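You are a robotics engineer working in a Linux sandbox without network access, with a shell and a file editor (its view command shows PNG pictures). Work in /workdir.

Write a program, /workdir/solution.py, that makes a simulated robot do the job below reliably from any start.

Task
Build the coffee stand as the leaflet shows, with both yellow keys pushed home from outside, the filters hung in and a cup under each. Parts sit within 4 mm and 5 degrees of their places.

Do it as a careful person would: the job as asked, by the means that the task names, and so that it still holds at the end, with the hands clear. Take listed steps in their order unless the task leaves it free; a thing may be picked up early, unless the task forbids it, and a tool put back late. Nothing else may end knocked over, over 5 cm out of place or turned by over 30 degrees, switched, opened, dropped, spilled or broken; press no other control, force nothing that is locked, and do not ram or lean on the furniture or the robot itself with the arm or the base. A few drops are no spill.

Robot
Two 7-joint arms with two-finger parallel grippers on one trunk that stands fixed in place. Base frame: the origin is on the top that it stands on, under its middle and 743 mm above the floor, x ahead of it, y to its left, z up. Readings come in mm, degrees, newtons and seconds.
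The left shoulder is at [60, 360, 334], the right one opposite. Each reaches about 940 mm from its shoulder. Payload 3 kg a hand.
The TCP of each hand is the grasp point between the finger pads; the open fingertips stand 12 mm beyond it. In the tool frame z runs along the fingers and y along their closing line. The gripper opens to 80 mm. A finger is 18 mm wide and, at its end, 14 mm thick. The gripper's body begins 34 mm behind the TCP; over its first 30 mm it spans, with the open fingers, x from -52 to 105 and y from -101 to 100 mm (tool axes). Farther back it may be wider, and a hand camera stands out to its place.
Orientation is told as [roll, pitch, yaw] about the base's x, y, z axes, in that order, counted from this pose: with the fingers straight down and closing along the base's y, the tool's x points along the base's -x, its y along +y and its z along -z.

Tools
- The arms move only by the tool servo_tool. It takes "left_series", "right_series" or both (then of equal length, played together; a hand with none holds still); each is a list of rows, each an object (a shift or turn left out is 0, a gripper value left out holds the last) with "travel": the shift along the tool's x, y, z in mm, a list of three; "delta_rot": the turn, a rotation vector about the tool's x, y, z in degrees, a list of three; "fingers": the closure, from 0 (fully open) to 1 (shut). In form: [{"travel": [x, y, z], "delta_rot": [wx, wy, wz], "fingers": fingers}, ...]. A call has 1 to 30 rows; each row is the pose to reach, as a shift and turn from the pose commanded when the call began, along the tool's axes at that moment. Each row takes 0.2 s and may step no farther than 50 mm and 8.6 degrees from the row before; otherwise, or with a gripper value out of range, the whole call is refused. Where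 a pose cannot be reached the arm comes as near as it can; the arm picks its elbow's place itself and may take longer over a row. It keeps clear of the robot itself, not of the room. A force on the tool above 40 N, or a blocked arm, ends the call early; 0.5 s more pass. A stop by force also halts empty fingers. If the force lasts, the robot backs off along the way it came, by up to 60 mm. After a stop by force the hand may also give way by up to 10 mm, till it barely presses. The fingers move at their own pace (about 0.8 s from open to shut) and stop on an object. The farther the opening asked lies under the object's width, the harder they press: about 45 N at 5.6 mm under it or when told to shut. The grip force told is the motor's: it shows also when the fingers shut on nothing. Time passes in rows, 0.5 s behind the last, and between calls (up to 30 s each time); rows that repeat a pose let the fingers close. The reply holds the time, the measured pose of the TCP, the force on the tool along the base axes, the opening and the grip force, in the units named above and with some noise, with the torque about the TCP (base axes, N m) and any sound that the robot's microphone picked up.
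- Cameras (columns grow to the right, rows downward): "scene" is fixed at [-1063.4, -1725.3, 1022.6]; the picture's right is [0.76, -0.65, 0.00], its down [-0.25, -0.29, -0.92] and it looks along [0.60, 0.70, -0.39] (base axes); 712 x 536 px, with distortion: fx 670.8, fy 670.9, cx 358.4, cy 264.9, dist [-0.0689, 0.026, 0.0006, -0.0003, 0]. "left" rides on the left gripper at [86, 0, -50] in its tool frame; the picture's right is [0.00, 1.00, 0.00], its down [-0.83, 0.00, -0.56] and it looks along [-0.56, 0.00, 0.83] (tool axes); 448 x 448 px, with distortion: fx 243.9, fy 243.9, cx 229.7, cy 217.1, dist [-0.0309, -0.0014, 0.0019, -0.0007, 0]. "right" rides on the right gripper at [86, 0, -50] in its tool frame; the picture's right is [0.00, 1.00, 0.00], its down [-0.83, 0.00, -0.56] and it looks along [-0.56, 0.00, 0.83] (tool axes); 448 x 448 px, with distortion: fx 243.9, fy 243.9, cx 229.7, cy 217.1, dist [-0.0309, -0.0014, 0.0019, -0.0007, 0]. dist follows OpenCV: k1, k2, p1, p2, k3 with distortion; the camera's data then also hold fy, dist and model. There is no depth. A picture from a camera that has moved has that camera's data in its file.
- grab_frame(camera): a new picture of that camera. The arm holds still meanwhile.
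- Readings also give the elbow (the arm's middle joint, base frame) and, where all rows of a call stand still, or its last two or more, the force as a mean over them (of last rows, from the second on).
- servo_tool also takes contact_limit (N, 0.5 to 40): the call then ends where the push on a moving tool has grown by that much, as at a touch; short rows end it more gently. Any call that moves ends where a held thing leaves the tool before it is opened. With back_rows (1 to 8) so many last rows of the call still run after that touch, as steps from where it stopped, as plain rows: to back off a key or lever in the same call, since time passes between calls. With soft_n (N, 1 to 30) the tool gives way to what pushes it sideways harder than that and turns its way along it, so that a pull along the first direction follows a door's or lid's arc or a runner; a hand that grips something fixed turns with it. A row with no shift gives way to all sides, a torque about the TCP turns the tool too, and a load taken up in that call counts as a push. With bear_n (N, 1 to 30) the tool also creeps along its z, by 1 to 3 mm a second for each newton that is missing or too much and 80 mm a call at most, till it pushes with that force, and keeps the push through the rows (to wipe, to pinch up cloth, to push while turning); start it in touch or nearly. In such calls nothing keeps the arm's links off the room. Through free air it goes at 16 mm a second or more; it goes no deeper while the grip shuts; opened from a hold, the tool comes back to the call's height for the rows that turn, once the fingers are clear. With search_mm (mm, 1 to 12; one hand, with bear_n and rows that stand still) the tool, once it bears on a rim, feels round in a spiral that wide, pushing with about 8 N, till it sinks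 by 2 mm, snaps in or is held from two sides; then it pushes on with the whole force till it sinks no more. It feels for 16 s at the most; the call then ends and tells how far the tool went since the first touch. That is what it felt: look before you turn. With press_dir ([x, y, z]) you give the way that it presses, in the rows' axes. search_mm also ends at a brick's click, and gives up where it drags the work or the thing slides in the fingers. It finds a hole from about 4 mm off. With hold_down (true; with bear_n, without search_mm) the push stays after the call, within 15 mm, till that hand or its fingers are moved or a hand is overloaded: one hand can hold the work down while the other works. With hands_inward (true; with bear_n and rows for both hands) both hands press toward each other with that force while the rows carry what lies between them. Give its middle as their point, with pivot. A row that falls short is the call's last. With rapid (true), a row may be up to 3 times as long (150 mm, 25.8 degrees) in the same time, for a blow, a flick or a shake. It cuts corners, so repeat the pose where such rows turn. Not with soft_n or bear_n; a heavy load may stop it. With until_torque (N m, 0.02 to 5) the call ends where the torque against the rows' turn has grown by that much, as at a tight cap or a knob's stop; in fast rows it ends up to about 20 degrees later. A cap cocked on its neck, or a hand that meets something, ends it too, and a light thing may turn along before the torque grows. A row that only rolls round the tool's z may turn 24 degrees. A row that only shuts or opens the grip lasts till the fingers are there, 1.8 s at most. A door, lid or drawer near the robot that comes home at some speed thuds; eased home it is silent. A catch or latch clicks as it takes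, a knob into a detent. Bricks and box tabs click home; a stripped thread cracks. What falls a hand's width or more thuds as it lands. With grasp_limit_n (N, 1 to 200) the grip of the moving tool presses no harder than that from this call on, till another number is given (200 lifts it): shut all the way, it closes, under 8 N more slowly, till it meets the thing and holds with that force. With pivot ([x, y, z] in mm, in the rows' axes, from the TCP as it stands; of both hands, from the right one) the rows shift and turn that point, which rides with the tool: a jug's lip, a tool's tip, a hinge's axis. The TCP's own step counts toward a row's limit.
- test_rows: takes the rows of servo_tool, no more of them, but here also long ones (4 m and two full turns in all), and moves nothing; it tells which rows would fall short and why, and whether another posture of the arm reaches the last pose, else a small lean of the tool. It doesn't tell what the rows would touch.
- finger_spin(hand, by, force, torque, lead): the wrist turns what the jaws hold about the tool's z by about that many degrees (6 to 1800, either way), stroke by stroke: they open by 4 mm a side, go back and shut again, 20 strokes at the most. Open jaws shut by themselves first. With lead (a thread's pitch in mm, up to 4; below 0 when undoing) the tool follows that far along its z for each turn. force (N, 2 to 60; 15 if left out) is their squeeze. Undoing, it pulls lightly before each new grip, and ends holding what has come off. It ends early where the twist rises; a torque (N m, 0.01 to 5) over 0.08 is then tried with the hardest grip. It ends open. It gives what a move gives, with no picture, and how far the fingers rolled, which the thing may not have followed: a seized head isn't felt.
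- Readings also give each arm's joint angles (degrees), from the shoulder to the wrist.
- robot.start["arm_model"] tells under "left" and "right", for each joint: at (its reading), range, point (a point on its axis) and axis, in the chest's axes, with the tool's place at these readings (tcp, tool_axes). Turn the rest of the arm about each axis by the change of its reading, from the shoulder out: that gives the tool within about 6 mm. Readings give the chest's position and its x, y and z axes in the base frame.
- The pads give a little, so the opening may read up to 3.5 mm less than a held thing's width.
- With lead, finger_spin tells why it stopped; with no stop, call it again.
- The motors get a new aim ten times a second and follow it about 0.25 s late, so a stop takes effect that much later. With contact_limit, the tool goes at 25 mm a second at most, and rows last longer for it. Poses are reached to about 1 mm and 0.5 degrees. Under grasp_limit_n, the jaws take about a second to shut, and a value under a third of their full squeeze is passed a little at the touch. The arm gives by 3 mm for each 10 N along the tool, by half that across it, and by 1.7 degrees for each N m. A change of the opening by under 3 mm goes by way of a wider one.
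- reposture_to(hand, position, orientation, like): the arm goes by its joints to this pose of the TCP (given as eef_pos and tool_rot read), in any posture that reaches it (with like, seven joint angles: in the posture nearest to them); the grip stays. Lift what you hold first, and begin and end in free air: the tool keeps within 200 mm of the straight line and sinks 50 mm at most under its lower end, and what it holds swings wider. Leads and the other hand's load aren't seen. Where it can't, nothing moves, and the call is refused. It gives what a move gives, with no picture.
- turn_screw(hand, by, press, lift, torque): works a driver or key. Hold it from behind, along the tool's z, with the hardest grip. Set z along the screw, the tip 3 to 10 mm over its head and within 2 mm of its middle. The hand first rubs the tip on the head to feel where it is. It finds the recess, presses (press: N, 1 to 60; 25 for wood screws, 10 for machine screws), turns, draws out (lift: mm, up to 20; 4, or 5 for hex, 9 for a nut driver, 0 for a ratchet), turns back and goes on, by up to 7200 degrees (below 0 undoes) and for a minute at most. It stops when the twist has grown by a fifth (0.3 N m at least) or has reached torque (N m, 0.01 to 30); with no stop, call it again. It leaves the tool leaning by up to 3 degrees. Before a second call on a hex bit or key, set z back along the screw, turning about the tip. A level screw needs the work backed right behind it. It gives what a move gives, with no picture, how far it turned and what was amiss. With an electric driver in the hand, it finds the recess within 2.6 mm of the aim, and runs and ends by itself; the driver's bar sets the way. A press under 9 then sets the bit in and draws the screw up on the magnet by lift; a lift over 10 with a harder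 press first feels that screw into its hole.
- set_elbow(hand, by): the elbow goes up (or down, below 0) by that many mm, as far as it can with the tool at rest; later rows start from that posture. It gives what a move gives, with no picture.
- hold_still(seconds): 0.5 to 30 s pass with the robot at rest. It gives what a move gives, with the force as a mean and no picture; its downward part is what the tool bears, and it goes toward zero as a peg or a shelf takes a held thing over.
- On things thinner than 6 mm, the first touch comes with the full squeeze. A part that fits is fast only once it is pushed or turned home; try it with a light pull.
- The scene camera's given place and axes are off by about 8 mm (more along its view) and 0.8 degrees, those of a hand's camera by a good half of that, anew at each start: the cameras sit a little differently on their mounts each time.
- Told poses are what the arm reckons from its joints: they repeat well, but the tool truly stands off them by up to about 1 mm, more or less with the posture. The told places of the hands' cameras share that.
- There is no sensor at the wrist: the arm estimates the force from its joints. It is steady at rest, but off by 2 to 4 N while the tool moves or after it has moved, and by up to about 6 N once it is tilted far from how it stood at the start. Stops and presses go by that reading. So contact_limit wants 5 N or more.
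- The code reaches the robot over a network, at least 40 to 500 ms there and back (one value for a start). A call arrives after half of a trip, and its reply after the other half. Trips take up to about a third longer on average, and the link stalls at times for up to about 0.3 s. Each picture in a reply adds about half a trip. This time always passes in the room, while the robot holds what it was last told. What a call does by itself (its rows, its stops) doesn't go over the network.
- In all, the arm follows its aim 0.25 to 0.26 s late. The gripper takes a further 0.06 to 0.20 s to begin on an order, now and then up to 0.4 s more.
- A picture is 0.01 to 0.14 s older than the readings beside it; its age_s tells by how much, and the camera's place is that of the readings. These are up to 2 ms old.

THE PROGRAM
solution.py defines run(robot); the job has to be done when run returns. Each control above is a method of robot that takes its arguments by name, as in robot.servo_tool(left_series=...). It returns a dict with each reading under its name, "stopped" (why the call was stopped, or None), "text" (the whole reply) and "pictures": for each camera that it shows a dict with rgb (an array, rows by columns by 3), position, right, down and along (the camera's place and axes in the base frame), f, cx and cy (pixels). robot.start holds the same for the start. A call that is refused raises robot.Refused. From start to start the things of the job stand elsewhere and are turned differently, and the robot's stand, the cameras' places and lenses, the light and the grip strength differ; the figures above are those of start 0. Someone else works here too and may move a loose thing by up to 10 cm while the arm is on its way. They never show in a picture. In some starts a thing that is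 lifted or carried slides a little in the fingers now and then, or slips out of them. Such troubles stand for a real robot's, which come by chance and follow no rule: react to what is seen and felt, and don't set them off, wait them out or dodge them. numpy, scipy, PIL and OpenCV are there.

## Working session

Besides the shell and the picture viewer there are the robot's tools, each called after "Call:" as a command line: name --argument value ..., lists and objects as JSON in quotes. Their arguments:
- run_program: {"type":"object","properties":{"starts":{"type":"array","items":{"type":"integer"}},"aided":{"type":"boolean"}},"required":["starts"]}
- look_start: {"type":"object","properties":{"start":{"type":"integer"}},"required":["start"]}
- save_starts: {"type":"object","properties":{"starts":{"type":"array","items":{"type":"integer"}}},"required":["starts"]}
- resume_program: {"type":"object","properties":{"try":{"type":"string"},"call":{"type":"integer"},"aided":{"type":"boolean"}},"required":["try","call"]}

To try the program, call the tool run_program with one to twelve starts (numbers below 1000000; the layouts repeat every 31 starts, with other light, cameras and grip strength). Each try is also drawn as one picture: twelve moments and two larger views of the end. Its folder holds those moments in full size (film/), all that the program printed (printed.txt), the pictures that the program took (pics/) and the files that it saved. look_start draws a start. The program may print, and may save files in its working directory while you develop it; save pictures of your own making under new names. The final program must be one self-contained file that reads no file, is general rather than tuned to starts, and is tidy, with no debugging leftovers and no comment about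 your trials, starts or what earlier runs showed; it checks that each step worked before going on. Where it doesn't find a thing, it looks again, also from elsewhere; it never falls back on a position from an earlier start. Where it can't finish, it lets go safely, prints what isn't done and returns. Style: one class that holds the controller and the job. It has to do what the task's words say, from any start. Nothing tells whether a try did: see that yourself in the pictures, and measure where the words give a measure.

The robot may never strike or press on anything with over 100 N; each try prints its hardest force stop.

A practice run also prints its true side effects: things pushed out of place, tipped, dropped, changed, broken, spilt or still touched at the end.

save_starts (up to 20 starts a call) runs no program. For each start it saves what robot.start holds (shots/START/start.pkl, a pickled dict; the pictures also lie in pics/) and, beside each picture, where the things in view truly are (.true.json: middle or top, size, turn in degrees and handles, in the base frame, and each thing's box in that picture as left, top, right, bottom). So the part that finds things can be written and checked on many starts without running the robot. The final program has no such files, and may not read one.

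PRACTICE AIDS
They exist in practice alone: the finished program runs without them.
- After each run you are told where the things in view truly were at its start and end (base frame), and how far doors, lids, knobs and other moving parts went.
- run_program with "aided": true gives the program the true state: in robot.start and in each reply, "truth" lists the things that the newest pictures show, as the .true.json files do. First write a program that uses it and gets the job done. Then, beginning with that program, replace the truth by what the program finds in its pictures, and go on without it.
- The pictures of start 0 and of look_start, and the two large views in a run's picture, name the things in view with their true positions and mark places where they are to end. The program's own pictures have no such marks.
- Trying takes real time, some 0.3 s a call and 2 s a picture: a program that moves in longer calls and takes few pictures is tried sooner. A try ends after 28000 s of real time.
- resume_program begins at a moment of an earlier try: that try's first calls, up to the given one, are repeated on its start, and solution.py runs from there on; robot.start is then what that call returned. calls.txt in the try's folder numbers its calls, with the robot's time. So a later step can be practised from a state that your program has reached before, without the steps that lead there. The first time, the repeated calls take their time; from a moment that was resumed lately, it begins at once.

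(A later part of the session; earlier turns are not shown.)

```bash
cd /workdir; cat src/60_plan.py
```

```text
    # ------------------------------------------------------------------- planning a move

    def hand_room(self, tools, opening, things, floor=0):
        """The room that the hand has at each pose; a coarse look first spares most of the work."""
        balls = hand_balls(opening)
        rooms = self.room(self.spread(tools, balls[::9]), things, 36, floor)
        close = np.flatnonzero((rooms > 0) & (rooms < 35))
        if len(close):
            rooms[close] = self.room(self.spread(np.array(tools)[close], balls), things, 15, floor)
        return np.minimum(rooms, 15)

    def stroke_room(self, tools, ways, opening, things, floor=0, shares=(0, 0.15, 0.35, 0.65, 1)):
        """The hand's least room on the straight ways that lead to the poses from the given offsets."""
        tools, rooms = np.array(tools), np.full(len(tools), 15.0)
        for share in shares:
            alive = np.flatnonzero(rooms > 0)
            if len(alive):
                poses = tools[alive]
                poses[:, :3, 3] += share * np.broadcast_to(ways, (len(tools), 3))[alive]
                rooms[alive] = np.minimum(rooms[alive], self.hand_room(poses, opening, things, floor))
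        return rooms

    @staticmethod
    def sweep_room(points, way, things):
        """The least gap between the things and points that are moved along a way of offsets."""
        steps = resample([(0, 0, 0), *way], 8)[0]
        return distance_to(things, (points + steps[:, None]).reshape(-1, 3), 12).min()

    def way_out(self, thing, others, movable):
        """The way on which a thing comes free, and the things that would be lifted with it."""
        points, up = points_of(thing), np.array([0, 0, HOVER])
        if thing.kind == 'key' and thing.pose[2, 3] > SHOULDER_Z:
            return [-36 * thing.pose[:3, 0], -36 * thing.pose[:3, 0] + up / 2], []
        if thing.kind != 'filter':
            return [up / 9, up], [t for t in movable if self.sweep_room(points, [up], [t]) < (3 if t.kind == 'filter' else -1)]
        asides = [up / 9] + [carry(turn('z', yaw), step) for step in ((20, 0, 25), (45, 0, 4)) for yaw in range(0, 360, 30)]
        ways = [[aside, aside * [1, 1, 0] + 1.2 * up] for aside in asides]
        rooms = [min(self.sweep_room(points[::2], way, others), 1.5) - 0.03 * np.hypot(*way[0][:2]) for way in ways]
        return ways[np.argmax(rooms)], []

    def open_grasps(self, thing, grasps, others, movable, way):
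        """The grasps that the hand can come in to, each with a cost and the things that are in its way."""
        found = []
        near = [t for t in others if distance_to([t], points_of(thing)[::5], 260).min() < 260]
        for opening, group in itertools.groupby(sorted(grasps, key=lambda g: g.opening), lambda g: g.opening):
            group = list(group)
            tools = np.array([thing.pose @ g.pose for g in group])
            costs = np.where(self.stroke_room(tools, -HOVER * tools[:, :3, 2], opening, [thing]) > 0.4, 0, np.inf)
            blockers = [[] for _ in group]
            for other in near:
                alive = np.flatnonzero(costs < np.inf)
                if not len(alive):
                    break
                rooms = self.stroke_room(tools[alive], -HOVER * tools[alive, :3, 2], opening, [other], -99)
                for offset in way:
                    shares = np.linspace(0, 1, int(np.linalg.norm(offset) / 30) + 2)[1:]
                    rooms = np.minimum(rooms, self.stroke_room(tools[alive], offset, opening, [other], -99, shares))
                blocked = rooms < (4 if other.kind == 'filter' else 1)
                costs[alive] += np.where(blocked, toll(other) if other in movable else np.inf, 1.5 * ramp(rooms, 12, 1))
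                for i in alive[blocked]:
                    blockers[i].append(other)
            found += [Record(grasp=g, cost=g.cost + c, blockers=b) for g, c, b in zip(group, costs, blockers) if c < np.inf]
        return sorted(found, key=lambda option: option.cost)

    def stroke(self, hand, postures, costs, tools, things):
        """The first posture from which the arm follows a row of tool poses with ease, at its first pose."""
        low, high = self.arms[hand].limits
        for angles in postures[costs < np.inf]:
            found, reached = self.solve(hand, np.array(tools), np.tile(angles, (len(tools), 1)), pull=0, rounds=12)
            if (reached.all() and np.abs(found - angles).max() < 0.9 and np.minimum(found - low, high - found).min() > 0.1
                    and self.arm_room(hand, found, things, PARKED).min() > 6):
                return found[0]
        return None

    def pickups(self, thing, grasps, others, movable, way, effort=FAIR):
        """The ways in which either arm can come to a thing and take it along a way, the best first."""
        grasps = [g for g in grasps if (thing.pose @ g.pose)[2, 2] < (-0.55 if effort < THOROUGH else 0)]
        options = self.open_grasps(thing, grasps, others, movable, way)
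        spare = self.chance.permutation(np.arange(15, len(options)))[:effort]
        options = options[:15] + [options[i] for i in spare]
        found = []
        for hand in HANDS if options else ():
            tools = [thing.pose @ option.grasp.pose for option in options]
            for option, tool, postures, costs in zip(options, tools, *self.postures(hand, tools)):
                if costs[0] < np.inf:
                    stay = [t for t in others if t not in option.blockers]
                    row = [tool @ shift(z=-HOVER), tool, *(moved(tool, w) for w in way)]
                    found.append(Record(thing=thing, hand=hand, grasp=option.grasp, blockers=option.blockers, way=way,
                                        cost=option.cost + costs[0] + self.doubt(hand, thing, option.grasp),
                                        taking=functools.cache(functools.partial(self.stroke, hand, postures, costs, row, stay))))
        return sorted(found, key=lambda pickup: pickup.cost)

    def doubt(self, hand, thing, chosen):
        """A cost for ways that are like those that went wrong before."""
        return sum(0.4 + 1.5 * (gap(chosen.pose, frame)[1] < 20)
                   for other, kind, frame in self.failures if (other, kind) == (hand, thing.kind))

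    def liftings(self, thing, others, movable=(), effort=FAIR):
        """The pickups that bring a thing clear of all around it."""
        way, burdens = self.way_out(thing, others, movable)
        found = self.pickups(thing, GRASPS[thing.kind](thing.pose[2, :3]), [t for t in others if t not in burdens],
                             movable, way, effort)
        for pickup in found:
            pickup.blockers = burdens + pickup.blockers
            pickup.cost += sum(map(toll, burdens))
        return found

    def moves(self, pickups, goals, others):
        """Yields the ways to set a thing down at one of the goals after one of the pickups, the best first."""
        pairs = [(pickup.cost + goal.cost + 0.5 * (1 + tool[2, 2]), pickup, goal, tool)
                 for goal in goals for pickup in pickups
                 if (tool := goal.pose @ pickup.grasp.pose)[2, 2] < 0.3 and (pickup.grasp.seats or goal.place is None)]
        pairs = (pair for pair in sorted(pairs, key=lambda pair: pair[0]) if pair[1].taking() is not None
                 and self.hand_room([pair[3]], pair[1].grasp.opening, others)[0] > 0.5)
        for _ in range(12):
            batch, options = list(itertools.islice(pairs, 50)), []
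            for hand in HANDS:
                own = [pair for pair in batch if pair[1].hand == hand]
                options += zip(own, *self.postures(hand, [pair[3] for pair in own])) if own else []
            for (cost, pickup, goal, tool), postures, costs in sorted(options, key=lambda o: o[0][0] + o[2][0]):
                ways = [*goal.way, -HOVER * tool[:3, 2]]
                if costs[0] == np.inf or self.stroke_room([tool] * len(ways), ways, pickup.grasp.opening, others).min() < 0.5:
                    continue
                setting = self.stroke(pickup.hand, postures, costs, [moved(tool, w) for w in ways] + [tool], others)
                if setting is not None:
                    yield Record(**{**vars(pickup), 'cost': cost + costs[0]}, goal=goal, setting=setting)

    def all(self, kind):
        return [thing for thing in self.things if thing.kind == kind]

    def stand(self):
        """The base's pose, turned so that its y axis points to the front, where the handles go."""
        base = self.all('base')[0].pose if self.site is None else self.site
        return base if base[:3, 1] @ self.front > 0 else base @ turn('z', 180)

    def seats(self, kind, side, turns=None):
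        """Where a thing of a kind may sit in the stand, on one side of its middle."""
        up, out = np.array([0, 0, 1.0]), side * self.stand()[:3, 0]
        if kind == 'upright':
            places = [shift(side * MORTISE_X, 0, BASE_TOP - TENON) @ turn('yz', -90, yaw) for yaw in (0, 180)]
            way = [70 * up, (TENON + 12) * up]
        elif kind == 'board':
            places, way = [shift(z=SHOULDER_Z) @ turn('z', yaw) for yaw in (0, 180)], [85 * up, 50 * up]
        elif kind == 'key':
            places = [turn('z', 90 - 90 * side) @ shift(MORTISE_X + 7, 0, BOARD_TOP) @ turn('z', 180)]
            way = [42 * out + 50 * up, 42 * out + 3 * up]
        else:
            places = [shift(side * SEAT_X, 0, SEAT_Z if kind == 'cup' else BOARD_TOP) @ turn('z', 90 + yaw)
                      for yaw in turns or [0]]
            way = [70 * up, 15 * up] if kind == 'cup' else [125 * up, 60 * up]
        return [spot(self.stand() @ place, way, place=place, side=side, final=not turns) for place in places]

    def free_seats(self, thing, turns=None):
        """The seats that no other thing of its kind fills; those next to one that is still loose cost more."""
        fellows = [other for other in self.all(thing.kind) if other is not thing]
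        taken = [other.seat.side for other in fellows if other.seat]
        seats = [seat for side in sides_of(thing.kind) if side not in taken for seat in self.seats(thing.kind, side, turns)]
        for seat in seats if thing.kind == 'upright' else ():
            seat.cost += 2 * ramp(distance_to(list(filter(self.loose, fellows)), seat.pose[None, :3, 3], 300)[0], 300, 100)
        return seats

    def homes(self):
        """The goals for the rack when it goes back: its own place, or very near it."""
        home = self.all('rack')[0].pose if self.rack_home is None else self.rack_home
        others = [t for t in self.things if t.kind != 'rack' and not self.loose(t)]
        offsets = [(0, 0, 0)] + [carry(turn('z', way), (far, 0, 0)) for far in (16, 34) for way in range(0, 360, 60)]
        homes = [spot(moved(home, offset) @ turn('z', yaw), LOWERING, np.linalg.norm(offset) / 10 + abs(yaw) / 8, final=True)
                 for offset in offsets for yaw in (0, -14, 14)]
        return [goal for goal in homes if distance_to(others, points_of(part('rack', goal.pose)), 5).min() > 3]

    def built(self, kinds):
        """The stand's parts of these kinds, as they will sit."""
        return [part(kind, self.stand() if kind == 'base' else self.seats(kind, side)[0].pose)
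                for kind in kinds for side in sides_of(kind)]

    @staticmethod
    def loose(thing):
        return thing.kind in ASIDE and thing.seat is None

    def chart_table(self, views):
        """Notes which points lie well within the table's top; returns nooks where a thing may lie unnoticed."""
        xs, ys = (np.arange(low - 100, high + 100, 20) for low, high in TABLE)
        points = lattice(xs, ys, [0])
        bare, seen = np.zeros(len(points)), np.zeros(len(points))
        for view in views:
            shown = self.in_sight(view, points, self.things)
            bare[shown] += self.sample(self.colour(view, 'plain'), self.project(view, points[shown]))
            seen += shown
        nearest, robot = distance_to(self.found(), points, 300), distance_to(self.all('trunk'), points, 90)
        top = (((bare > 0.7 * seen) | (nearest < 60) | (robot < 90)) & (nearest < 300)).reshape(len(xs), -1).astype(np.uint8)
        if not len(self.top):
            self.top = points[cv2.erode(top, np.ones((7, 7)), borderValue=0).ravel() > 0, :2]
        within = cv2.erode(cv2.morphologyEx(top, cv2.MORPH_CLOSE, np.ones((7, 7))), np.ones((5, 5)), borderValue=0)
        doubt = np.exp(-bare / 2) * (nearest > 4) * (robot > 10) * (points[:, 0] > 40)
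        doubt, nooks = cv2.GaussianBlur(within * doubt.reshape(top.shape), (0, 0), 1.5).ravel(), []
        for _ in range(4):
            nooks.append(points[np.argmax(doubt)] + 20 * UP)
            doubt[np.linalg.norm(points - nooks[-1], axis=1) < 180] = 0
        return nooks

    def rests(self, thing, clear_of=(), count=45):
        """Places on the table, as goals, where a thing is in nobody's way and easy to take up again."""
        kind, others = thing.kind, self.besides(thing)
        reserved = self.built(STEPS[:1]) + ([part('rack', self.rack_home)] if self.rack_home is not None and kind != 'rack' else [])
        if self.site is not None:
            reserved.append(part('base', blend(self.all('base')[0].pose, self.site, 0.5)))
        places = self.top[self.chance.integers(len(self.top), size=2500)] + self.chance.uniform(-8, 8, (2500, 2))
        lyings = self.chance.choice(ways_to_lay(thing), len(places))
        yaws = self.chance.uniform(0, 360, len(places))
        if kind in ('rack', 'board'):       # as a rule, a small shift makes room enough
            places[::3] = self.chance.normal(self.middle(thing)[:2], 120, places[::3].shape)
            yaws[::3] = self.chance.normal(heading(thing.pose), 20, yaws[::3].shape)
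        frames = np.array([shift(*place) @ turn('z', yaw) for place, yaw in zip(places, yaws)])
        points = np.concatenate([self.spread([frame @ lying.after], load_points(kind)[::len(load_points(kind)) // 40])
                                 for frame, lying in zip(frames, lyings)])[..., :3]
        cells = np.round((points[..., :2] - self.top[0]) / 20) @ [1000, 1]
        gaps, spare, apart = (distance_to(things, points.reshape(-1, 3), 190).reshape(len(frames), -1).min(1)
                              for things in (others, reserved, clear_of))
        fits = (np.isin(cells, np.round((self.top - self.top[0]) / 20) @ [1000, 1]).all(1)
                & (gaps > (45 if kind == 'filter' else 22)) & (spare > 45) & (apart > min(105 + 40 * thing.shifts, 185)))
        reach = np.linalg.norm(places[:, None] - [arm.points[0, :2] for arm in self.arms.values()], axis=2)
        costs = (ramp(gaps, 110, 20) + ramp(spare, 130, 45)
                 + np.linalg.norm(places - self.middle(thing)[:2], axis=1) / (200 if kind == 'rack' else 700))
        ranks = costs + 2 * ramp(reach.min(1), 360, 220) + ramp(reach.max(1), 700, 900) * (kind != 'rack')
        best = [i for i in np.argsort(ranks + self.chance.uniform(0, 0.7, len(costs))) if fits[i]][:count]
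        return [spot(frames[i] @ lyings[i].pose, LOWERING, costs[i] + lyings[i].cost, after=frames[i] @ lyings[i].after)
                for i in best]

    def later_world(self, thing):
        """The other things as they will be when a thing's turn has come."""
        earlier = STEPS[:(*STEPS, 'rack').index(thing.kind)]
        return [t for t in self.besides(thing) if t.kind not in earlier] + self.built(earlier)

    def onward(self, thing, rest):
        """What it will cost to bring a thing from a rest to its place, when its turn has come."""
        others = self.later_world(thing)
        pickups = self.liftings(part(thing.kind, rest.after), others, effort=BRIEF)
        seats = self.homes() if thing.kind == 'rack' else [s for s in self.free_seats(thing) if rest.side in (None, s.side)]
        move = next(self.moves(pickups, seats, others), None)
        if move is None and thing.kind == 'filter' and rest.place is None:
            move = next(self.moves(pickups, self.free_seats(thing, ASKEW), others), None)
            return move.cost + DETOUR if move else np.inf
        return move.cost if move else np.inf

    def detour(self, thing, pickups, rests):
        """The best move to one of the rests, counting the way on from there."""
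        best, tried = None, []
        for move in self.moves(pickups, rests, self.besides(thing)):
            if move.goal not in tried:
                tried.append(move.goal)
                onward = self.onward(thing, move.goal)
                move.cost += DETOUR + min(onward, 15)
                best = move if best is None or move.cost < best.cost else best
                if len(tried) > 14 or (len(tried) > 2 and best.cost < move.cost - min(onward, 15) + 7):
                    break
        return best

    def best_move(self, thing, pickups, goals, keep):
        """The cheapest move to one of the goals, straight or by way of a rest; with no goals, to a rest."""
        move = next(self.moves(pickups, goals, self.besides(thing)), None)
        if move is None and goals and thing.kind == 'filter' and thing.seat is None:
            move = self.detour(thing, pickups, self.free_seats(thing, ASKEW))
        if move is None or (move.cost > pickups[0].cost + 6 and thing.kind != 'filter'):
            roundabout = self.detour(thing, pickups, self.rests(thing, keep))
            move = min(filter(None, (move, roundabout)), key=lambda m: m.cost, default=None)
        return move

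    def next_move(self, thing, goals=(), keep=()):
        """The next move toward bringing a thing to one of the goals, or else out of the way of `keep`."""
        others = self.besides(thing)
        movable = [t for t in others if self.loose(t) and t not in keep]
        for effort in (FAIR, THOROUGH):
            pickups = self.liftings(thing, others, movable, effort)
            while move := pickups and self.best_move(thing, pickups, goals, keep):
                if not move.blockers:
                    return move
                blocker = min(move.blockers, key=lambda t: t.kind != 'filter')
                if first := self.next_move(blocker, (), [*keep, thing]):
                    return Record(**{**vars(first), 'cost': move.cost})
                movable.remove(blocker)
                pickups = [pickup for pickup in pickups if blocker not in pickup.blockers]
        return None

    def choose_site(self):
        """A pose for the base at which both its ends are in easy reach; None if it may stay."""
        base = self.all('base')[0]
        fixed = [t for t in self.besides(base) if not self.loose(t)]
        shoulders = np.array([arm.points[0, :2] for arm in self.arms.values()])
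        square = np.clip(-heading(base.pose) % 180 - 90, -24, 24)
        options = []
        for x, y, spin in lattice(np.arange(-120, 260, 12), np.arange(-180, 260, 12), (0, square / 2, square)):
            site = moved(base.pose, (x, y, 0)) @ turn('z', spin)
            reach = np.linalg.norm(carry(site, [(s * 186, 0, 0) for s in SIDES])[:, None, :2] - shoulders, axis=2)
            cramp = 12 * ramp(reach.min(), 305, 250) + 6 * ramp(reach.max(), 780, 900) + abs(square - spin) / 20
            options.append((cramp + np.hypot(x, y) / 150 + bool(x or y or spin), site))
        best, least = None, np.inf
        for cost, site in sorted(options, key=lambda option: option[0])[:400]:
            if cost < least:
                cost += 12 * ramp(distance_to(fixed, carry(site, BASE_RIM), 200).min(), 125, 45)
                cost += sum(ASIDE.get(t.kind, np.inf) for t in self.swept(site)) / 2
                best, least = (site, cost) if cost < least else (best, least)
        return best if best is not None and max(gap(best, base.pose)) > 1 else None

    def swept(self, site):
        """The things that the base would hit on its way to a site."""
        base = self.all('base')[0]
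        shares = np.linspace(0, 1, int(max(gap(base.pose, site)) / 10) + 2)
        points = np.vstack([carry(blend(base.pose, site, share), BASE_RIM) for share in shares])
        return [t for t in self.besides(base)
                if distance_to([t], points, 12).min() < min(distance_to([t], points[:len(BASE_RIM)], 12).min() - 1, 8)]

    def hemmed_in(self, thing):
        """Whether the parts that come before a thing will make it hard to take from where it lies."""
        later = self.later_world(thing)
        stand = [t for t in later if t not in self.things]
        if distance_to(stand, points_of(thing), 150).min() > 140:
            return False
        costs = [next((p.cost for p in self.liftings(thing, things, [t for t in self.things if self.loose(t)], BRIEF)
                       if p.grasp.seats and p.taking() is not None), np.inf)
                 for things in (later, [t for t in later if t not in stand])]
        return costs[0] >= costs[1] + 2
```

```bash
cd /workdir; cat src/80_look.py src/90_job.py
```

```text
    # ---------------------------------------------------------------------- looking around

    def survey(self):
        """Views of the whole table, taken from above all that may stand on it."""
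        known, views = self.things, []
        self.things = known + [part('clutter', np.eye(4))]
        try:
            for hand, eye, pitch, yaw in SURVEY:
                tool = pose(eye) @ turn('yz', pitch, yaw) @ DOWN @ pose(-MOUNT[:3, 3])
                postures, costs = self.postures(hand, [tool])
                with contextlib.suppress(Setback):
                    self.go(hand, postures[0, 0], 80)
                    views.append(self.look(hand))
        finally:
            self.things = known
        return views

    def inspect(self, point, distance=300):
        """Yields views of a point from sides that are open, each from another direction."""
        eyes = [pose(point) @ turn('zyz', roll, slant, around) @ DOWN @ shift(z=-distance)
                for slant, step in ((8, 120), (25, 45), (42, 45)) for around in range(0, 360, step)
                for roll in range(0, 360, 60)]
        tools = np.array([eye @ inverse(MOUNT) for eye in eyes])
        tools = tools[(tools[:, 2, 2] < -0.7) & (self.hand_room(tools, 80, self.things) > 14)]
        options = []
        for hand in HANDS if len(tools) else ():
            postures, costs = (each[:, 0] for each in self.postures(hand, tools))
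            fine = (costs < np.inf) & (self.arm_room(hand, postures, self.things, PARKED) > 15)
            for tool, posture, cost in zip(tools[fine], postures[fine], costs[fine]):
                eye = (tool @ MOUNT)[:3, 3]
                hidden = distance_to(self.things, np.linspace(point, eye, 30)[6:], 15).min() < 12
                options.append(Record(hand=hand, posture=posture, way=unit(eye - point), cost=cost + 4 * hidden))
        for _ in range(min(len(options), 9)):
            options.sort(key=lambda o: -o.cost - 0.5 * np.abs(o.posture - self.joints(o.hand)).max())
            best = options.pop()
            try:
                self.go(best.hand, best.posture, 80)
            except Setback:
                continue
            yield self.look(best.hand)
            for option in options:
                option.cost += 4 * ramp(option.way @ best.way, 0.8, 0.98)

    def glance(self, hand, offset):
        """A view from a little to the side of where the hand is, if there is room for that."""
        here, things = self.tool(hand), self.besides(self.held[hand])
        tools = np.array([here @ pose(np.multiply(offset, side)) for side in SIDES])
        postures, reached = self.solve(hand, tools, np.tile(self.joints(hand), (2, 1)), pull=0, rounds=12)
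        rooms = reached * np.minimum(self.hand_room(tools, self.opening(hand), things), self.arm_room(hand, postures, things))
        if rooms.max() < 10:
            return []
        self.slide(hand, tools[np.argmax(rooms)])
        view = self.look(hand)
        self.slide(hand, here)
        return [view]

    def confirm(self, thing, views, freedom=None, spread=8):
        """Refits a thing to the views; tells whether they show it near where it was thought to be."""
        freedom, before = LOOKS[thing.kind].freedom if freedom is None else freedom, thing.pose
        self.fit([thing], views, freedom, (2, 2, 2))
        best, thing.pose = copy.copy(thing), before
        self.refit(thing, views, freedom, spread)
        if thing.match > best.match + 0.04:
            best = copy.copy(thing)
        for guess in self.handle_guesses(best, views) if thing.kind == 'cup' and before[2, 2] > 0.9 else ():
            if gap(guess, best.pose)[1] > 6:
                thing.pose = guess
                self.fit([thing], views, freedom, (3, 2, 2))
                best = copy.copy(thing) if merit(thing) > merit(best) + 8 else best
        self.note('confirm', thing.kind, round(float(best.match), 2), int(best.seen), np.round(gap(before, best.pose), 1))  #DEV
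        shown = best.match >= LOOKS[thing.kind].least
        thing.pose, thing.match, thing.seen = best.pose if shown else before, best.match, best.seen
        return shown

    def stand_seen(self, views, kinds=('base', 'board')):
        """The stand's pose as the views show it, which evens out the arm's own error; None if it has moved."""
        frame = [t for t in self.things if t.kind in kinds and (t.seat or t.kind == 'base')]
        known, stand = [thing.pose for thing in frame], self.stand()
        self.fit(frame, views, FIRM, joined=True)
        change = frame[0].pose @ inverse(known[0])
        for thing, placed in zip(frame, known):
            thing.pose = placed
        seen = sum(thing.seen for thing in frame)
        self.note('stand', [(t.kind[:2], round(float(t.match), 2), int(t.seen)) for t in frame], (change @ stand - stand)[:2, 3], round(gap(change, np.eye(4))[1], 1))  #DEV
        if seen > 60 and sum(thing.match * (thing.seen + 15) for thing in frame) < 0.3 * seen:
            self.all('base')[0].sure = False
            return None
        self.all('base')[0].sure &= bool(gap(change @ stand, stand)[0] < 2.5)
        return change @ stand if seen > 30 else stand

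    def sits(self, thing, views):
        """Whether the views show a part in its seat; roughly will do where it is brought home by feel."""
        stand = self.stand_seen(views)
        seat = thing.pose = (self.stand() if stand is None else stand) @ thing.seat.place
        loose_key = thing.kind == 'key' and not thing.checked
        shown = self.confirm(thing, views, FREE, 12 if loose_key else 4)
        distance, angle = np.linalg.norm(self.middle(thing) - self.middle(part(thing.kind, seat))), gap(thing.pose, seat)[1]
        self.note('sits', thing.kind, shown, round(distance, 1), round(angle, 1))  #DEV
        by_feel = loose_key or thing.kind in ('upright', 'board') or not thing.seat.final
        fine = shown and distance < (16 if loose_key else 7 if by_feel else 3.5) and angle < (10 if by_feel else 3.7)
        if fine or not shown:
            thing.pose = self.stand() @ thing.seat.place
        return fine

    def stays(self, thing, views):
        """Whether the views clearly show a thing about where it was thought to be."""
        if thing.seat:
            return self.sits(thing, views) and thing.seen > 50
        return self.confirm(thing, views, spread=14) and plain(thing) and self.credible(thing, views)

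    def recognise(self, thing, views, area):
        """Whether the views show a thing where it was, or else anywhere in an area; it is put there."""
        if self.stays(thing, views):
            return True
        seat, self.things = thing.seat, self.besides(thing)
        found = [thing] if seat and plain(thing) else self.detect(thing.kind, views, 1, area, fallen=True)
        self.things.append(thing)
        for again in found:
            thing.pose, thing.match = again.pose, again.match
            if seat and np.any(np.greater(gap(thing.pose, self.stand() @ seat.place), (3.5, 3.7))):
                thing.seat = None
        return bool(found) or bool(seat and self.has_colour(thing, views))

    def seek(self, thing):
        """Finds a thing that may have moved, from more and more sides; if not, it is forgotten. Returns the views."""
        place, before, views = self.middle(thing), thing.pose, []
        thing.sure, thing.checked, shown = True, False, False
        for distance, reach in ((300, 190), (430, 400)):
            views += itertools.islice(self.inspect(place, distance), 3)
            thing.pose = before
            if shown := self.recognise(thing, views, [(x - reach, x + reach) for x in place[:2]]):
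                break
        if shown and np.linalg.norm(self.middle(thing) - place) > 150:
            views += itertools.islice(self.inspect(self.middle(thing)), 2)
            shown = self.recognise(thing, views, [(x - 120, x + 120) for x in self.middle(thing)[:2]])
        self.note('seek', thing.kind, shown, self.middle(thing), thing.pose[2, :3], round(float(thing.match), 2), bool(thing.seat))  #DEV
        if thing.kind in ('base', 'rack'):      # they look the same from both sides
            thing.pose = thing.pose @ turn('z', 180 * (gap(thing.pose, before)[1] > 90))
        if not shown:
            self.things = self.besides(thing)
        elif thing.kind == 'base':
            self.sited &= gap(thing.pose, before)[0] < 25
            for inside in (t for t in self.things if t.seat):
                inside.pose = self.stand() @ inside.seat.place
        return views

    def make_sure(self):
        """Looks for all the things that may have moved."""
        views = []
        for thing in sorted(self.found(), key=lambda t: (t.kind != 'base', bool(t.seat), t.match)):
            if not thing.sure:
                thing.sure = True
                if thing.kind == 'base' or not (views and self.stays(thing, views)):
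                    views = self.seek(thing)

    def take_stock(self):
        """Looks over the whole table for the things that aren't known yet, and then into its nooks."""
        views = self.survey()
        if not self.table_tint:
            self.calibrate(views)
        for fallen, kind in itertools.product((False, True), LOOKS):
            self.things += self.detect(kind, views, self.missing(kind), fallen=fallen) if self.missing(kind) else []
        nooks = self.chart_table(views)
        self.note('stock', [(t.kind, self.middle(t).round(), round(float(t.match), 2)) for t in self.found()], nooks)  #DEV
        for kind in filter(self.missing, LOOKS):
            hints = self.spots(LOOKS[kind].colour, views, TABLE) if kind in ('key', 'filter') else []
            hints = [hint for hint in hints if distance_to(self.all(kind), hint[None], 20)[0] > 15]
            for place in hints[:2] + nooks:
                if self.missing(kind):
                    self.note('look around', kind, place)  #DEV
                    near = list(itertools.islice(self.inspect(place), 3))
                    self.things += self.detect(kind, near, self.missing(kind), [(x - 190, x + 190) for x in place[:2]], True)

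    # ----------------------------------------------------------------------------- the job

    def base_move(self):
        """The next move toward having the base at its site, with room around it; None once that is so."""
        base = self.all('base')[0]
        if not self.sited:
            self.site, self.sited = self.choose_site(), True
        blockers = [] if self.site is None else self.swept(self.site)
        later = (t for t in self.found() if t.kind in STEPS[2:] and not t.seat and not t.shifts)
        for thing in itertools.chain(blockers, filter(self.hemmed_in, later)):
            if move := self.next_move(thing):
                return move
        if self.site is None:
            return None
        others = self.besides(base)
        pickups = self.pickups(base, GRASPS['base'](UP), others, list(filter(self.loose, others)), [(self.site - base.pose)[:3, 3]])
        for pickup in [] if blockers else (p for p in pickups if p.taking() is not None):
            if not pickup.blockers:
                return Record(**vars(pickup), goal=spot(self.site, []))
            if move := self.next_move(pickup.blockers[0], (), [base]):
                return move
        raise Setback('the base cannot be brought within reach')

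    def part_move(self, kind):
        """The next move toward having the parts of a kind in their places; None once they are."""
        todo = [t for t in self.all(kind) if not (t.seat and t.seat.final)]
        seats = self.built(STEPS[:1] + (kind,))
        strays = [t for t in self.found() if todo and self.loose(t) and points_of(t)[:, 2].max() > 28
                  and distance_to(seats, points_of(t), 3).min() < 2]
        for thing in (t for t in strays if t.kind != kind):
            if move := self.next_move(thing):
                return move
        first = [t for t in todo if t.seat or t in strays]
        moves = [self.next_move(t, self.free_seats(t)) for t in first or todo]
        if todo and not any(moves):
            for thing in todo:
                thing.sure = False
            raise Setback(f'no way to put a {kind} in its place')
        return min(filter(None, moves), key=lambda move: move.cost * (-1 if kind == 'upright' else 1), default=None)

    def pinch_move(self):
        """The way to squeeze home a key that is in its tenon; None once both are home."""
        for key in (key for key in self.all('key') if not key.checked):
            pickups = self.pickups(key, pinches(), self.besides(key), [], [UP])
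            if pickup := next((p for p in pickups if p.taking() is not None), None):
                return Record(**vars(pickup), goal=None)
        return None

    def rack_astray(self):
        return any(np.any(np.greater(gap(rack.pose, self.rack_home), (42, 22)))
                   for rack in self.all('rack') if self.rack_home is not None)

    def rack_move(self):
        """The next move toward having the rack back at its place; None once it is."""
        if not self.rack_astray():
            return None
        if move := self.next_move(self.all('rack')[0], self.homes()):
            return move
        raise Setback('no way to put the rack back')

    def step_move(self, kind):
        """The next move of one of the leaflet's steps; None once that step is done."""
        if self.missing(kind):
            self.take_stock()
        if self.missing(kind):
            raise Setback(f'a {kind} is nowhere to be seen')
        if kind == 'base':
            return None if any(thing.seat for thing in self.things) else self.base_move()
        return self.part_move(kind) or (self.pinch_move() if kind == 'key' else None)

    def advance(self):
        """Does the next thing that is to be done; tells whether there was one."""
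        self.make_sure()
        move = next(filter(None, map(self.step_move, STEPS)), None) or self.rack_move()
        if move:
            self.perform(move)
        return bool(move)

    def review(self):
        """Looks over the finished stand; tells whether all its parts are seen in their seats."""
        views = list(itertools.islice(self.inspect(carry(self.stand(), (0, 0, 170)), 330), 4))
        for thing in (t for t in self.things if t.seat):
            thing.sure = self.sits(thing, views) or thing.seen < 40 or thing.kind not in ('key', 'filter')
            thing.pose = self.stand() @ thing.seat.place
        return all(thing.sure for thing in self.things)

    def undone(self):
        """What is left of the job, in words."""
        done = [t.kind for t in self.found() if t.seat and t.seat.final and (t.checked or t.kind != 'key')]
        left = [f'{LOOKS[kind].count - done.count(kind)} x {kind}' for kind in STEPS[1:] if done.count(kind) < LOOKS[kind].count]
        return left + ['the rack is not back in its place'] * self.rack_astray()

    def work(self):
        """Takes step after step till the stand is seen to be finished, or too much has gone wrong."""
        setbacks = reviews = 0
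        for _ in range(120):
            self.checkpoint()  #DEV
            try:
                if not self.found():
                    self.take_stock()
                if not self.advance():
                    reviews += 1
                    if self.review() or reviews > 2:
                        return
            except Setback as setback:
                self.note('SETBACK', setback)  #DEV
                setbacks += 1
                if setbacks > 24:
                    return print('Giving up:', setback)

    def build(self):
        """Does the job, or as much of it as can be done, and leaves both hands empty and clear."""
        try:
            self.work()
        finally:
            for hand in HANDS:
                with contextlib.suppress(Setback):
                    if self.held[hand]:
                        self.put_away(hand)
                    self.travel(hand, PARKED)
            print('Not done: ' + ', '.join(self.undone()) if self.undone() else 'The coffee stand is built.')


def run(robot):
    CoffeeStand(robot).build()
```

```bash
cd /workdir; cat src/85_hands.py
```

```text
    # ------------------------------------------------------------- taking and setting down

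    def reach_in(self, hand, tool, opening, width, beyond=0):
        """Comes in to a pose by feel and shuts the fingers there; backs off if they don't find that width."""
        try:
            self.glide(hand, tool @ shift(z=-40), 80)
            if self.feel(hand, tool @ shift(z=beyond)) > 3 + beyond:
                raise Setback('the hand met something on its way in')
            if self.set_fingers(hand, 0):
                self.set_fingers(hand, 0)
            if abs(self.opening(hand) + 1 - width) > max(3, width / 14):
                raise Setback('the fingers did not find what they were to hold')
        except Setback:
            self.back_off(hand, opening, tool)
            raise

    def back_off(self, hand, opening, tool):
        """Opens the fingers, and draws the hand back from a pose."""
        self.set_fingers(hand, opening)
        if gap(self.tool(hand), tool)[0] < 20:
            self.slide(hand, self.tool(hand) @ shift(z=-25), 40)
        self.slide(hand, tool @ shift(z=-HOVER))

    def take(self, move):
        """Looks at a thing from close by and closes the fingers on it; tells whether it still lay as planned."""
        hand, thing, chosen = move.hand, move.thing, move.grasp
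        self.go(hand, move.taking(), chosen.opening)
        planned, views = thing.pose, [self.look(hand)]
        if thing.kind == 'filter':
            views += self.glance(hand, (0, 45, 0))
        thing.sure = self.confirm(thing, views)
        tool = thing.pose @ chosen.pose
        if not thing.sure or np.any(np.greater(gap(planned @ chosen.pose, tool), (7, 7))):
            return False
        thing.sure = False
        self.reach_in(hand, tool, chosen.opening, chosen.width, 3 if thing.kind == 'base' else 0)
        for other in self.all('filter'):
            other.sure &= other is not thing and distance_to([thing], points_of(other), 3).min() > 2.5 or bool(other.seat)
        thing.in_hand, thing.seat, thing.checked = inverse(chosen.pose), None, False
        self.held[hand], self.grip[hand] = thing, self.opening(hand)
        return True

    def lift(self, move):
        hand, start = move.hand, self.tool(move.hand)
        try:
            self.feel(hand, moved(start, move.way[0]), 25)
        finally:
            self.slide(hand, moved(start, move.way[-1]), 80)

    def check_hold(self, hand):
        """Sees how the held thing sits in the fingers; it may have slid down and swung. Returns the view."""
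        thing, view, tool = self.held[hand], self.look(hand), self.tool(hand)
        freedom, looks = GRIPPED if thing.kind == 'filter' else HELD, LOOKS[thing.kind]
        expected = thing.pose  #DEV
        self.confirm(thing, [view], SLID if thing.kind == 'key' else freedom)
        if thing.match < looks.held and thing.seen > 30:
            best, down = copy.copy(thing), tool[2, 1] * tool[:3, 1] - UP
            for drop, swing in itertools.product((0, 8, 16), sorted(range(-60, 61, 12), key=abs)):
                thing.pose = moved(tool @ turn('y', swing) @ thing.in_hand, drop * down)
                self.refit(thing, [view], freedom, 12)
                if thing.match > max(best.match + 0.06, looks.least + 0.05) and thing.seen > best.seen / 2:
                    best = copy.copy(thing)
            thing.pose, thing.match = best.pose, best.match
            self.note('!! in-hand search', round(float(best.match), 2), np.round(gap(best.pose, expected), 1))  #DEV
        thing.in_hand = inverse(tool) @ thing.pose
        return view

    def bring(self, hand, placed):
        """The tool's pose that puts the held thing at a pose."""
        return placed @ inverse(self.held[hand].in_hand)

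    def release(self, hand, opening):
        self.held[hand] = None
        self.back_off(hand, opening, self.tool(hand))

    def press(self, hand, direction, force, **options):
        """Pushes along a direction with a force for a moment."""
        along = (direction @ self.tool(hand)[:3, :3]).tolist()
        self.act('servo_tool', **{hand + '_series': [{}] * 5}, bear_n=force, press_dir=along, **options)

    def aim(self, move):
        """Looks at the held thing and at the stand; returns the pose that the thing is to reach."""
        view = self.check_hold(move.hand)
        if np.any(np.greater(gap(inverse(move.thing.in_hand), move.grasp.pose), (14, 14))):
            raise Setback(f'the {move.thing.kind} has slid in the fingers')
        if move.goal.place is None:
            return move.goal.pose
        stand = self.stand_seen([view], STEPS[:4] if move.thing.kind == 'key' else ('base', 'board'))
        if stand is None:
            raise Setback('the stand is not where it was')
        return stand @ move.goal.place

    def short_of(self, hand, placed, direction):
        """How far the held thing still has to go along a direction."""
        return (self.middle(part(self.held[hand].kind, placed)) - self.middle(self.held[hand])) @ direction

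    def sink(self, hand, placed, limit, depth, places=AROUND):
        """Lowers the held thing by feel, at place after place, till it comes within `depth` of its seat."""
        for attempt, offset in enumerate(places):
            aimed = moved(placed, self.stand()[:3, :2] @ offset)
            if attempt:
                self.slide(hand, moved(self.tool(hand), 6 * UP), 30)
                self.slide(hand, self.bring(hand, moved(aimed, self.short_of(hand, placed, -UP) * UP)), 30)
            self.feel(hand, self.bring(hand, moved(aimed, -4 * UP)), limit)
            self.note('sink short', np.round(offset, 1), self.short_of(hand, placed, -UP))  #DEV
            if self.short_of(hand, placed, -UP) < depth:
                return
        raise Setback(f'the {self.held[hand].kind} does not go in')

    def plug(self, hand, placed):
        """Feels a tenon into its mortise, or the board onto its tenons, and pushes it home."""
        self.sink(hand, placed, 10, (TENON if self.held[hand].kind == 'upright' else 38) - 6)
        self.press(hand, -UP, 20)
        if self.short_of(hand, placed, -UP) > 3.5:
            self.press(hand, -UP, 25, search_mm=3)
        self.note('plug short after press', self.short_of(hand, placed, -UP), (self.held[hand].pose - placed)[:3, 3])  #DEV
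        if self.short_of(hand, placed, -UP) > 3.5:
            raise Setback(f'the {self.held[hand].kind} does not go home')

    def thread(self, hand, placed, out):
        """Feels for the board with a key's shank, and slides the key along it into the tenon.

        A key that sticks on its way is let go for a moment, so that it can settle.
        """
        self.feel(hand, self.bring(hand, moved(placed, out - 5 * UP)), 6)
        level = self.held[hand].pose[2, 3] - placed[2, 3] + 0.5
        self.slide(hand, self.bring(hand, moved(placed, out + level * UP)))
        home = self.bring(hand, moved(placed, level * UP))
        short = self.feel(hand, home, 9)
        self.note('key level', level, 'short', short)  #DEV
        if 6 < short < 20:
            self.set_fingers(hand, 21)
            self.set_fingers(hand, 0)
            short = self.feel(hand, home, 9)
            self.note('key short again', short)  #DEV
        if short > 12:
            raise Setback('the key does not go in')

    def lay(self, hand, placed):
        """Lowers the held thing till it rests."""
        short = self.feel(hand, self.bring(hand, moved(placed, -5 * UP)), 6) - 5
        self.note('down short', short)  #DEV
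        if short > 8:
            raise Setback(f'something is in the way of the {self.held[hand].kind}')

    def set_down(self, move):
        """Brings the held thing to its goal, lets go, and sees how it stands."""
        hand, thing, goal = move.hand, move.thing, move.goal
        self.go(hand, move.setting)
        above, near = goal.way
        placed, start = self.aim(move), self.tool(hand)
        try:
            self.glide(hand, self.bring(hand, moved(placed, above)), 60)
            self.glide(hand, self.bring(hand, moved(placed, near)), 60)
            if goal.place is not None:
                placed = self.aim(move)
                self.glide(hand, self.bring(hand, moved(placed, near)), 60)
            if goal.place is None or thing.kind == 'cup':
                self.lay(hand, placed)
            elif thing.kind == 'filter':
                self.sink(hand, placed, 6, 8, AROUND[:13])
            elif thing.kind == 'key':
                self.thread(hand, placed, near * [1, 1, 0])
            else:
                self.plug(hand, placed)
        except Setback:
            if self.held[hand] and self.short_of(hand, moved(placed, near), unit(near)) > 2:
                self.slide(hand, moved(self.tool(hand), self.short_of(hand, moved(placed, near), unit(near)) * unit(near)), 30)
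            self.slide(hand, start, 60)
            raise
        self.release(hand, move.grasp.opening)
        views = [self.look(hand)]
        if goal.place is None:
            thing.pose, thing.shifts = goal.after, thing.shifts + 1
            thing.sure = self.confirm(thing, views) and plain(thing)
        else:
            thing.seat, thing.pose = goal, placed
            thing.sure = self.sits(thing, views)
        self.note('set', thing.kind, thing.sure, np.round(gap(thing.pose, placed), 1))  #DEV

    def change_plan(self, move, goals):
        """A new move for the thing in the hand, as it is held now: to one of the goals, or else to a rest."""
        held = Record(**{**vars(move.grasp), 'pose': inverse(move.thing.in_hand)})
        pickup = Record(thing=move.thing, hand=move.hand, grasp=held, blockers=[], cost=0, taking=lambda: True)
        for count in (45, 400):
            if again := next(self.moves([pickup], goals, self.besides(move.thing)), None) or self.detour(
                    move.thing, [pickup], self.rests(move.thing, count=count)):
                return again
        return None

    def put_away(self, hand):
        """Lowers the held thing, just as it is held, over the clearest spot near by, and lets go."""
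        thing, tool = self.held[hand], self.tool(hand)
        load, others = points_of(thing), self.besides(thing)
        offsets = lattice(*[np.arange(-200, 201, 40)] * 2, [-load[:, 2].min()])
        tools = np.array([moved(tool, offset) for offset in offsets])
        rooms = self.room(self.spread([pose(o) for o in offsets], load), others, 60, -99) + self.hand_room(tools, 80, others, -99)
        on_top = np.linalg.norm(self.middle(thing)[:2] + offsets[:, None, :2] - self.top, axis=2).min(1) < 20
        reached = self.solve(hand, tools, np.tile(self.joints(hand), (len(tools), 1)), pull=0, rounds=20)[1]
        best = np.argmax(rooms + 100 * on_top + 50 * reached - np.linalg.norm(offsets[:, :2], axis=1) / 20)
        self.feel(hand, moved(tool, offsets[best] * [1, 1, 0]), 10)
        self.feel(hand, moved(self.tool(hand), (offsets[best, 2] - 20) * UP), 8)
        self.release(hand, 80)
        thing.sure = False

    def deliver(self, move):
        """Sets the held thing down; where that fails, it tries again, and then looks for a rest."""
        hand, goal = move.hand, move.goal
        for attempt in range(5):
            try:
                return self.set_down(move)
            except Setback as setback:
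                if not self.held[hand]:
                    raise
                self.note('SETBACK holding', setback)  #DEV
            again = attempt < 2 and self.all('base')[0].sure and (goal.final or goal.place is not None)
            self.failures += [(hand, move.thing.kind, move.grasp.pose)] * (attempt == 2)
            if not (move := self.change_plan(move, [goal] if again else [])):
                break
        self.put_away(hand)
        raise Setback('a thing could not be set down where it should be')

    def shift_base(self, move):
        """Carries the base just over the table to its site."""
        hand, base, start, site = move.hand, move.thing, move.thing.pose, self.site
        self.sited = False
        try:
            self.slide(hand, moved(self.tool(hand), 9 * UP), 15)
            for share in np.linspace(0, 1, int(gap(start, site)[0] / 120) + 2)[1:]:
                if self.slide(hand, self.bring(hand, moved(blend(start, site, share), 9 * UP)), 22):
                    raise Setback('the base was stopped on its way')
            self.feel(hand, self.bring(hand, moved(site, -2 * UP)), 12)
            self.sited = True
        finally:
            self.release(hand, move.grasp.opening)
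            base.pose, self.site = pose(base.pose[:3, 3] * [1, 1, 0]) @ turn('z', heading(base.pose)), None

    def pinch(self, move):
        """Squeezes a key's head against its tenon; the fingers' opening tells that it is home."""
        hand, key, chosen = move.hand, move.thing, move.grasp
        self.go(hand, move.taking(), chosen.opening)
        stand = self.stand_seen([self.look(hand)], STEPS[:4])
        if stand is None:
            raise Setback('the stand is not where it was')
        tool, key.sure = stand @ key.seat.place @ chosen.pose, False
        self.reach_in(hand, tool, chosen.opening, chosen.width)
        key.sure = key.checked = self.opening(hand) < chosen.width + 1.2
        self.back_off(hand, chosen.opening, tool)
        if not key.checked:
            raise Setback('the key does not go home')

    def perform(self, move):
        thing = move.thing
        self.note('MOVE', thing.kind, move.hand, *(('to', move.goal.side, move.goal.final, move.goal.pose[:3, 3]) if move.goal else ['pinch']), 'cost', round(move.cost, 1), 'w', move.grasp.width)  #DEV
        try:
            if move.goal is None:
                self.pinch(move)
            elif not self.take(move):
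                self.note('replan')  #DEV
            elif thing.kind == 'base':
                self.shift_base(move)
            else:
                if thing.kind == 'rack' and self.rack_home is None:
                    self.rack_home = thing.pose
                self.lift(move)
                self.deliver(move)
        except Setback:
            self.failures.append((move.hand, thing.kind, move.grasp.pose))
            raise
```

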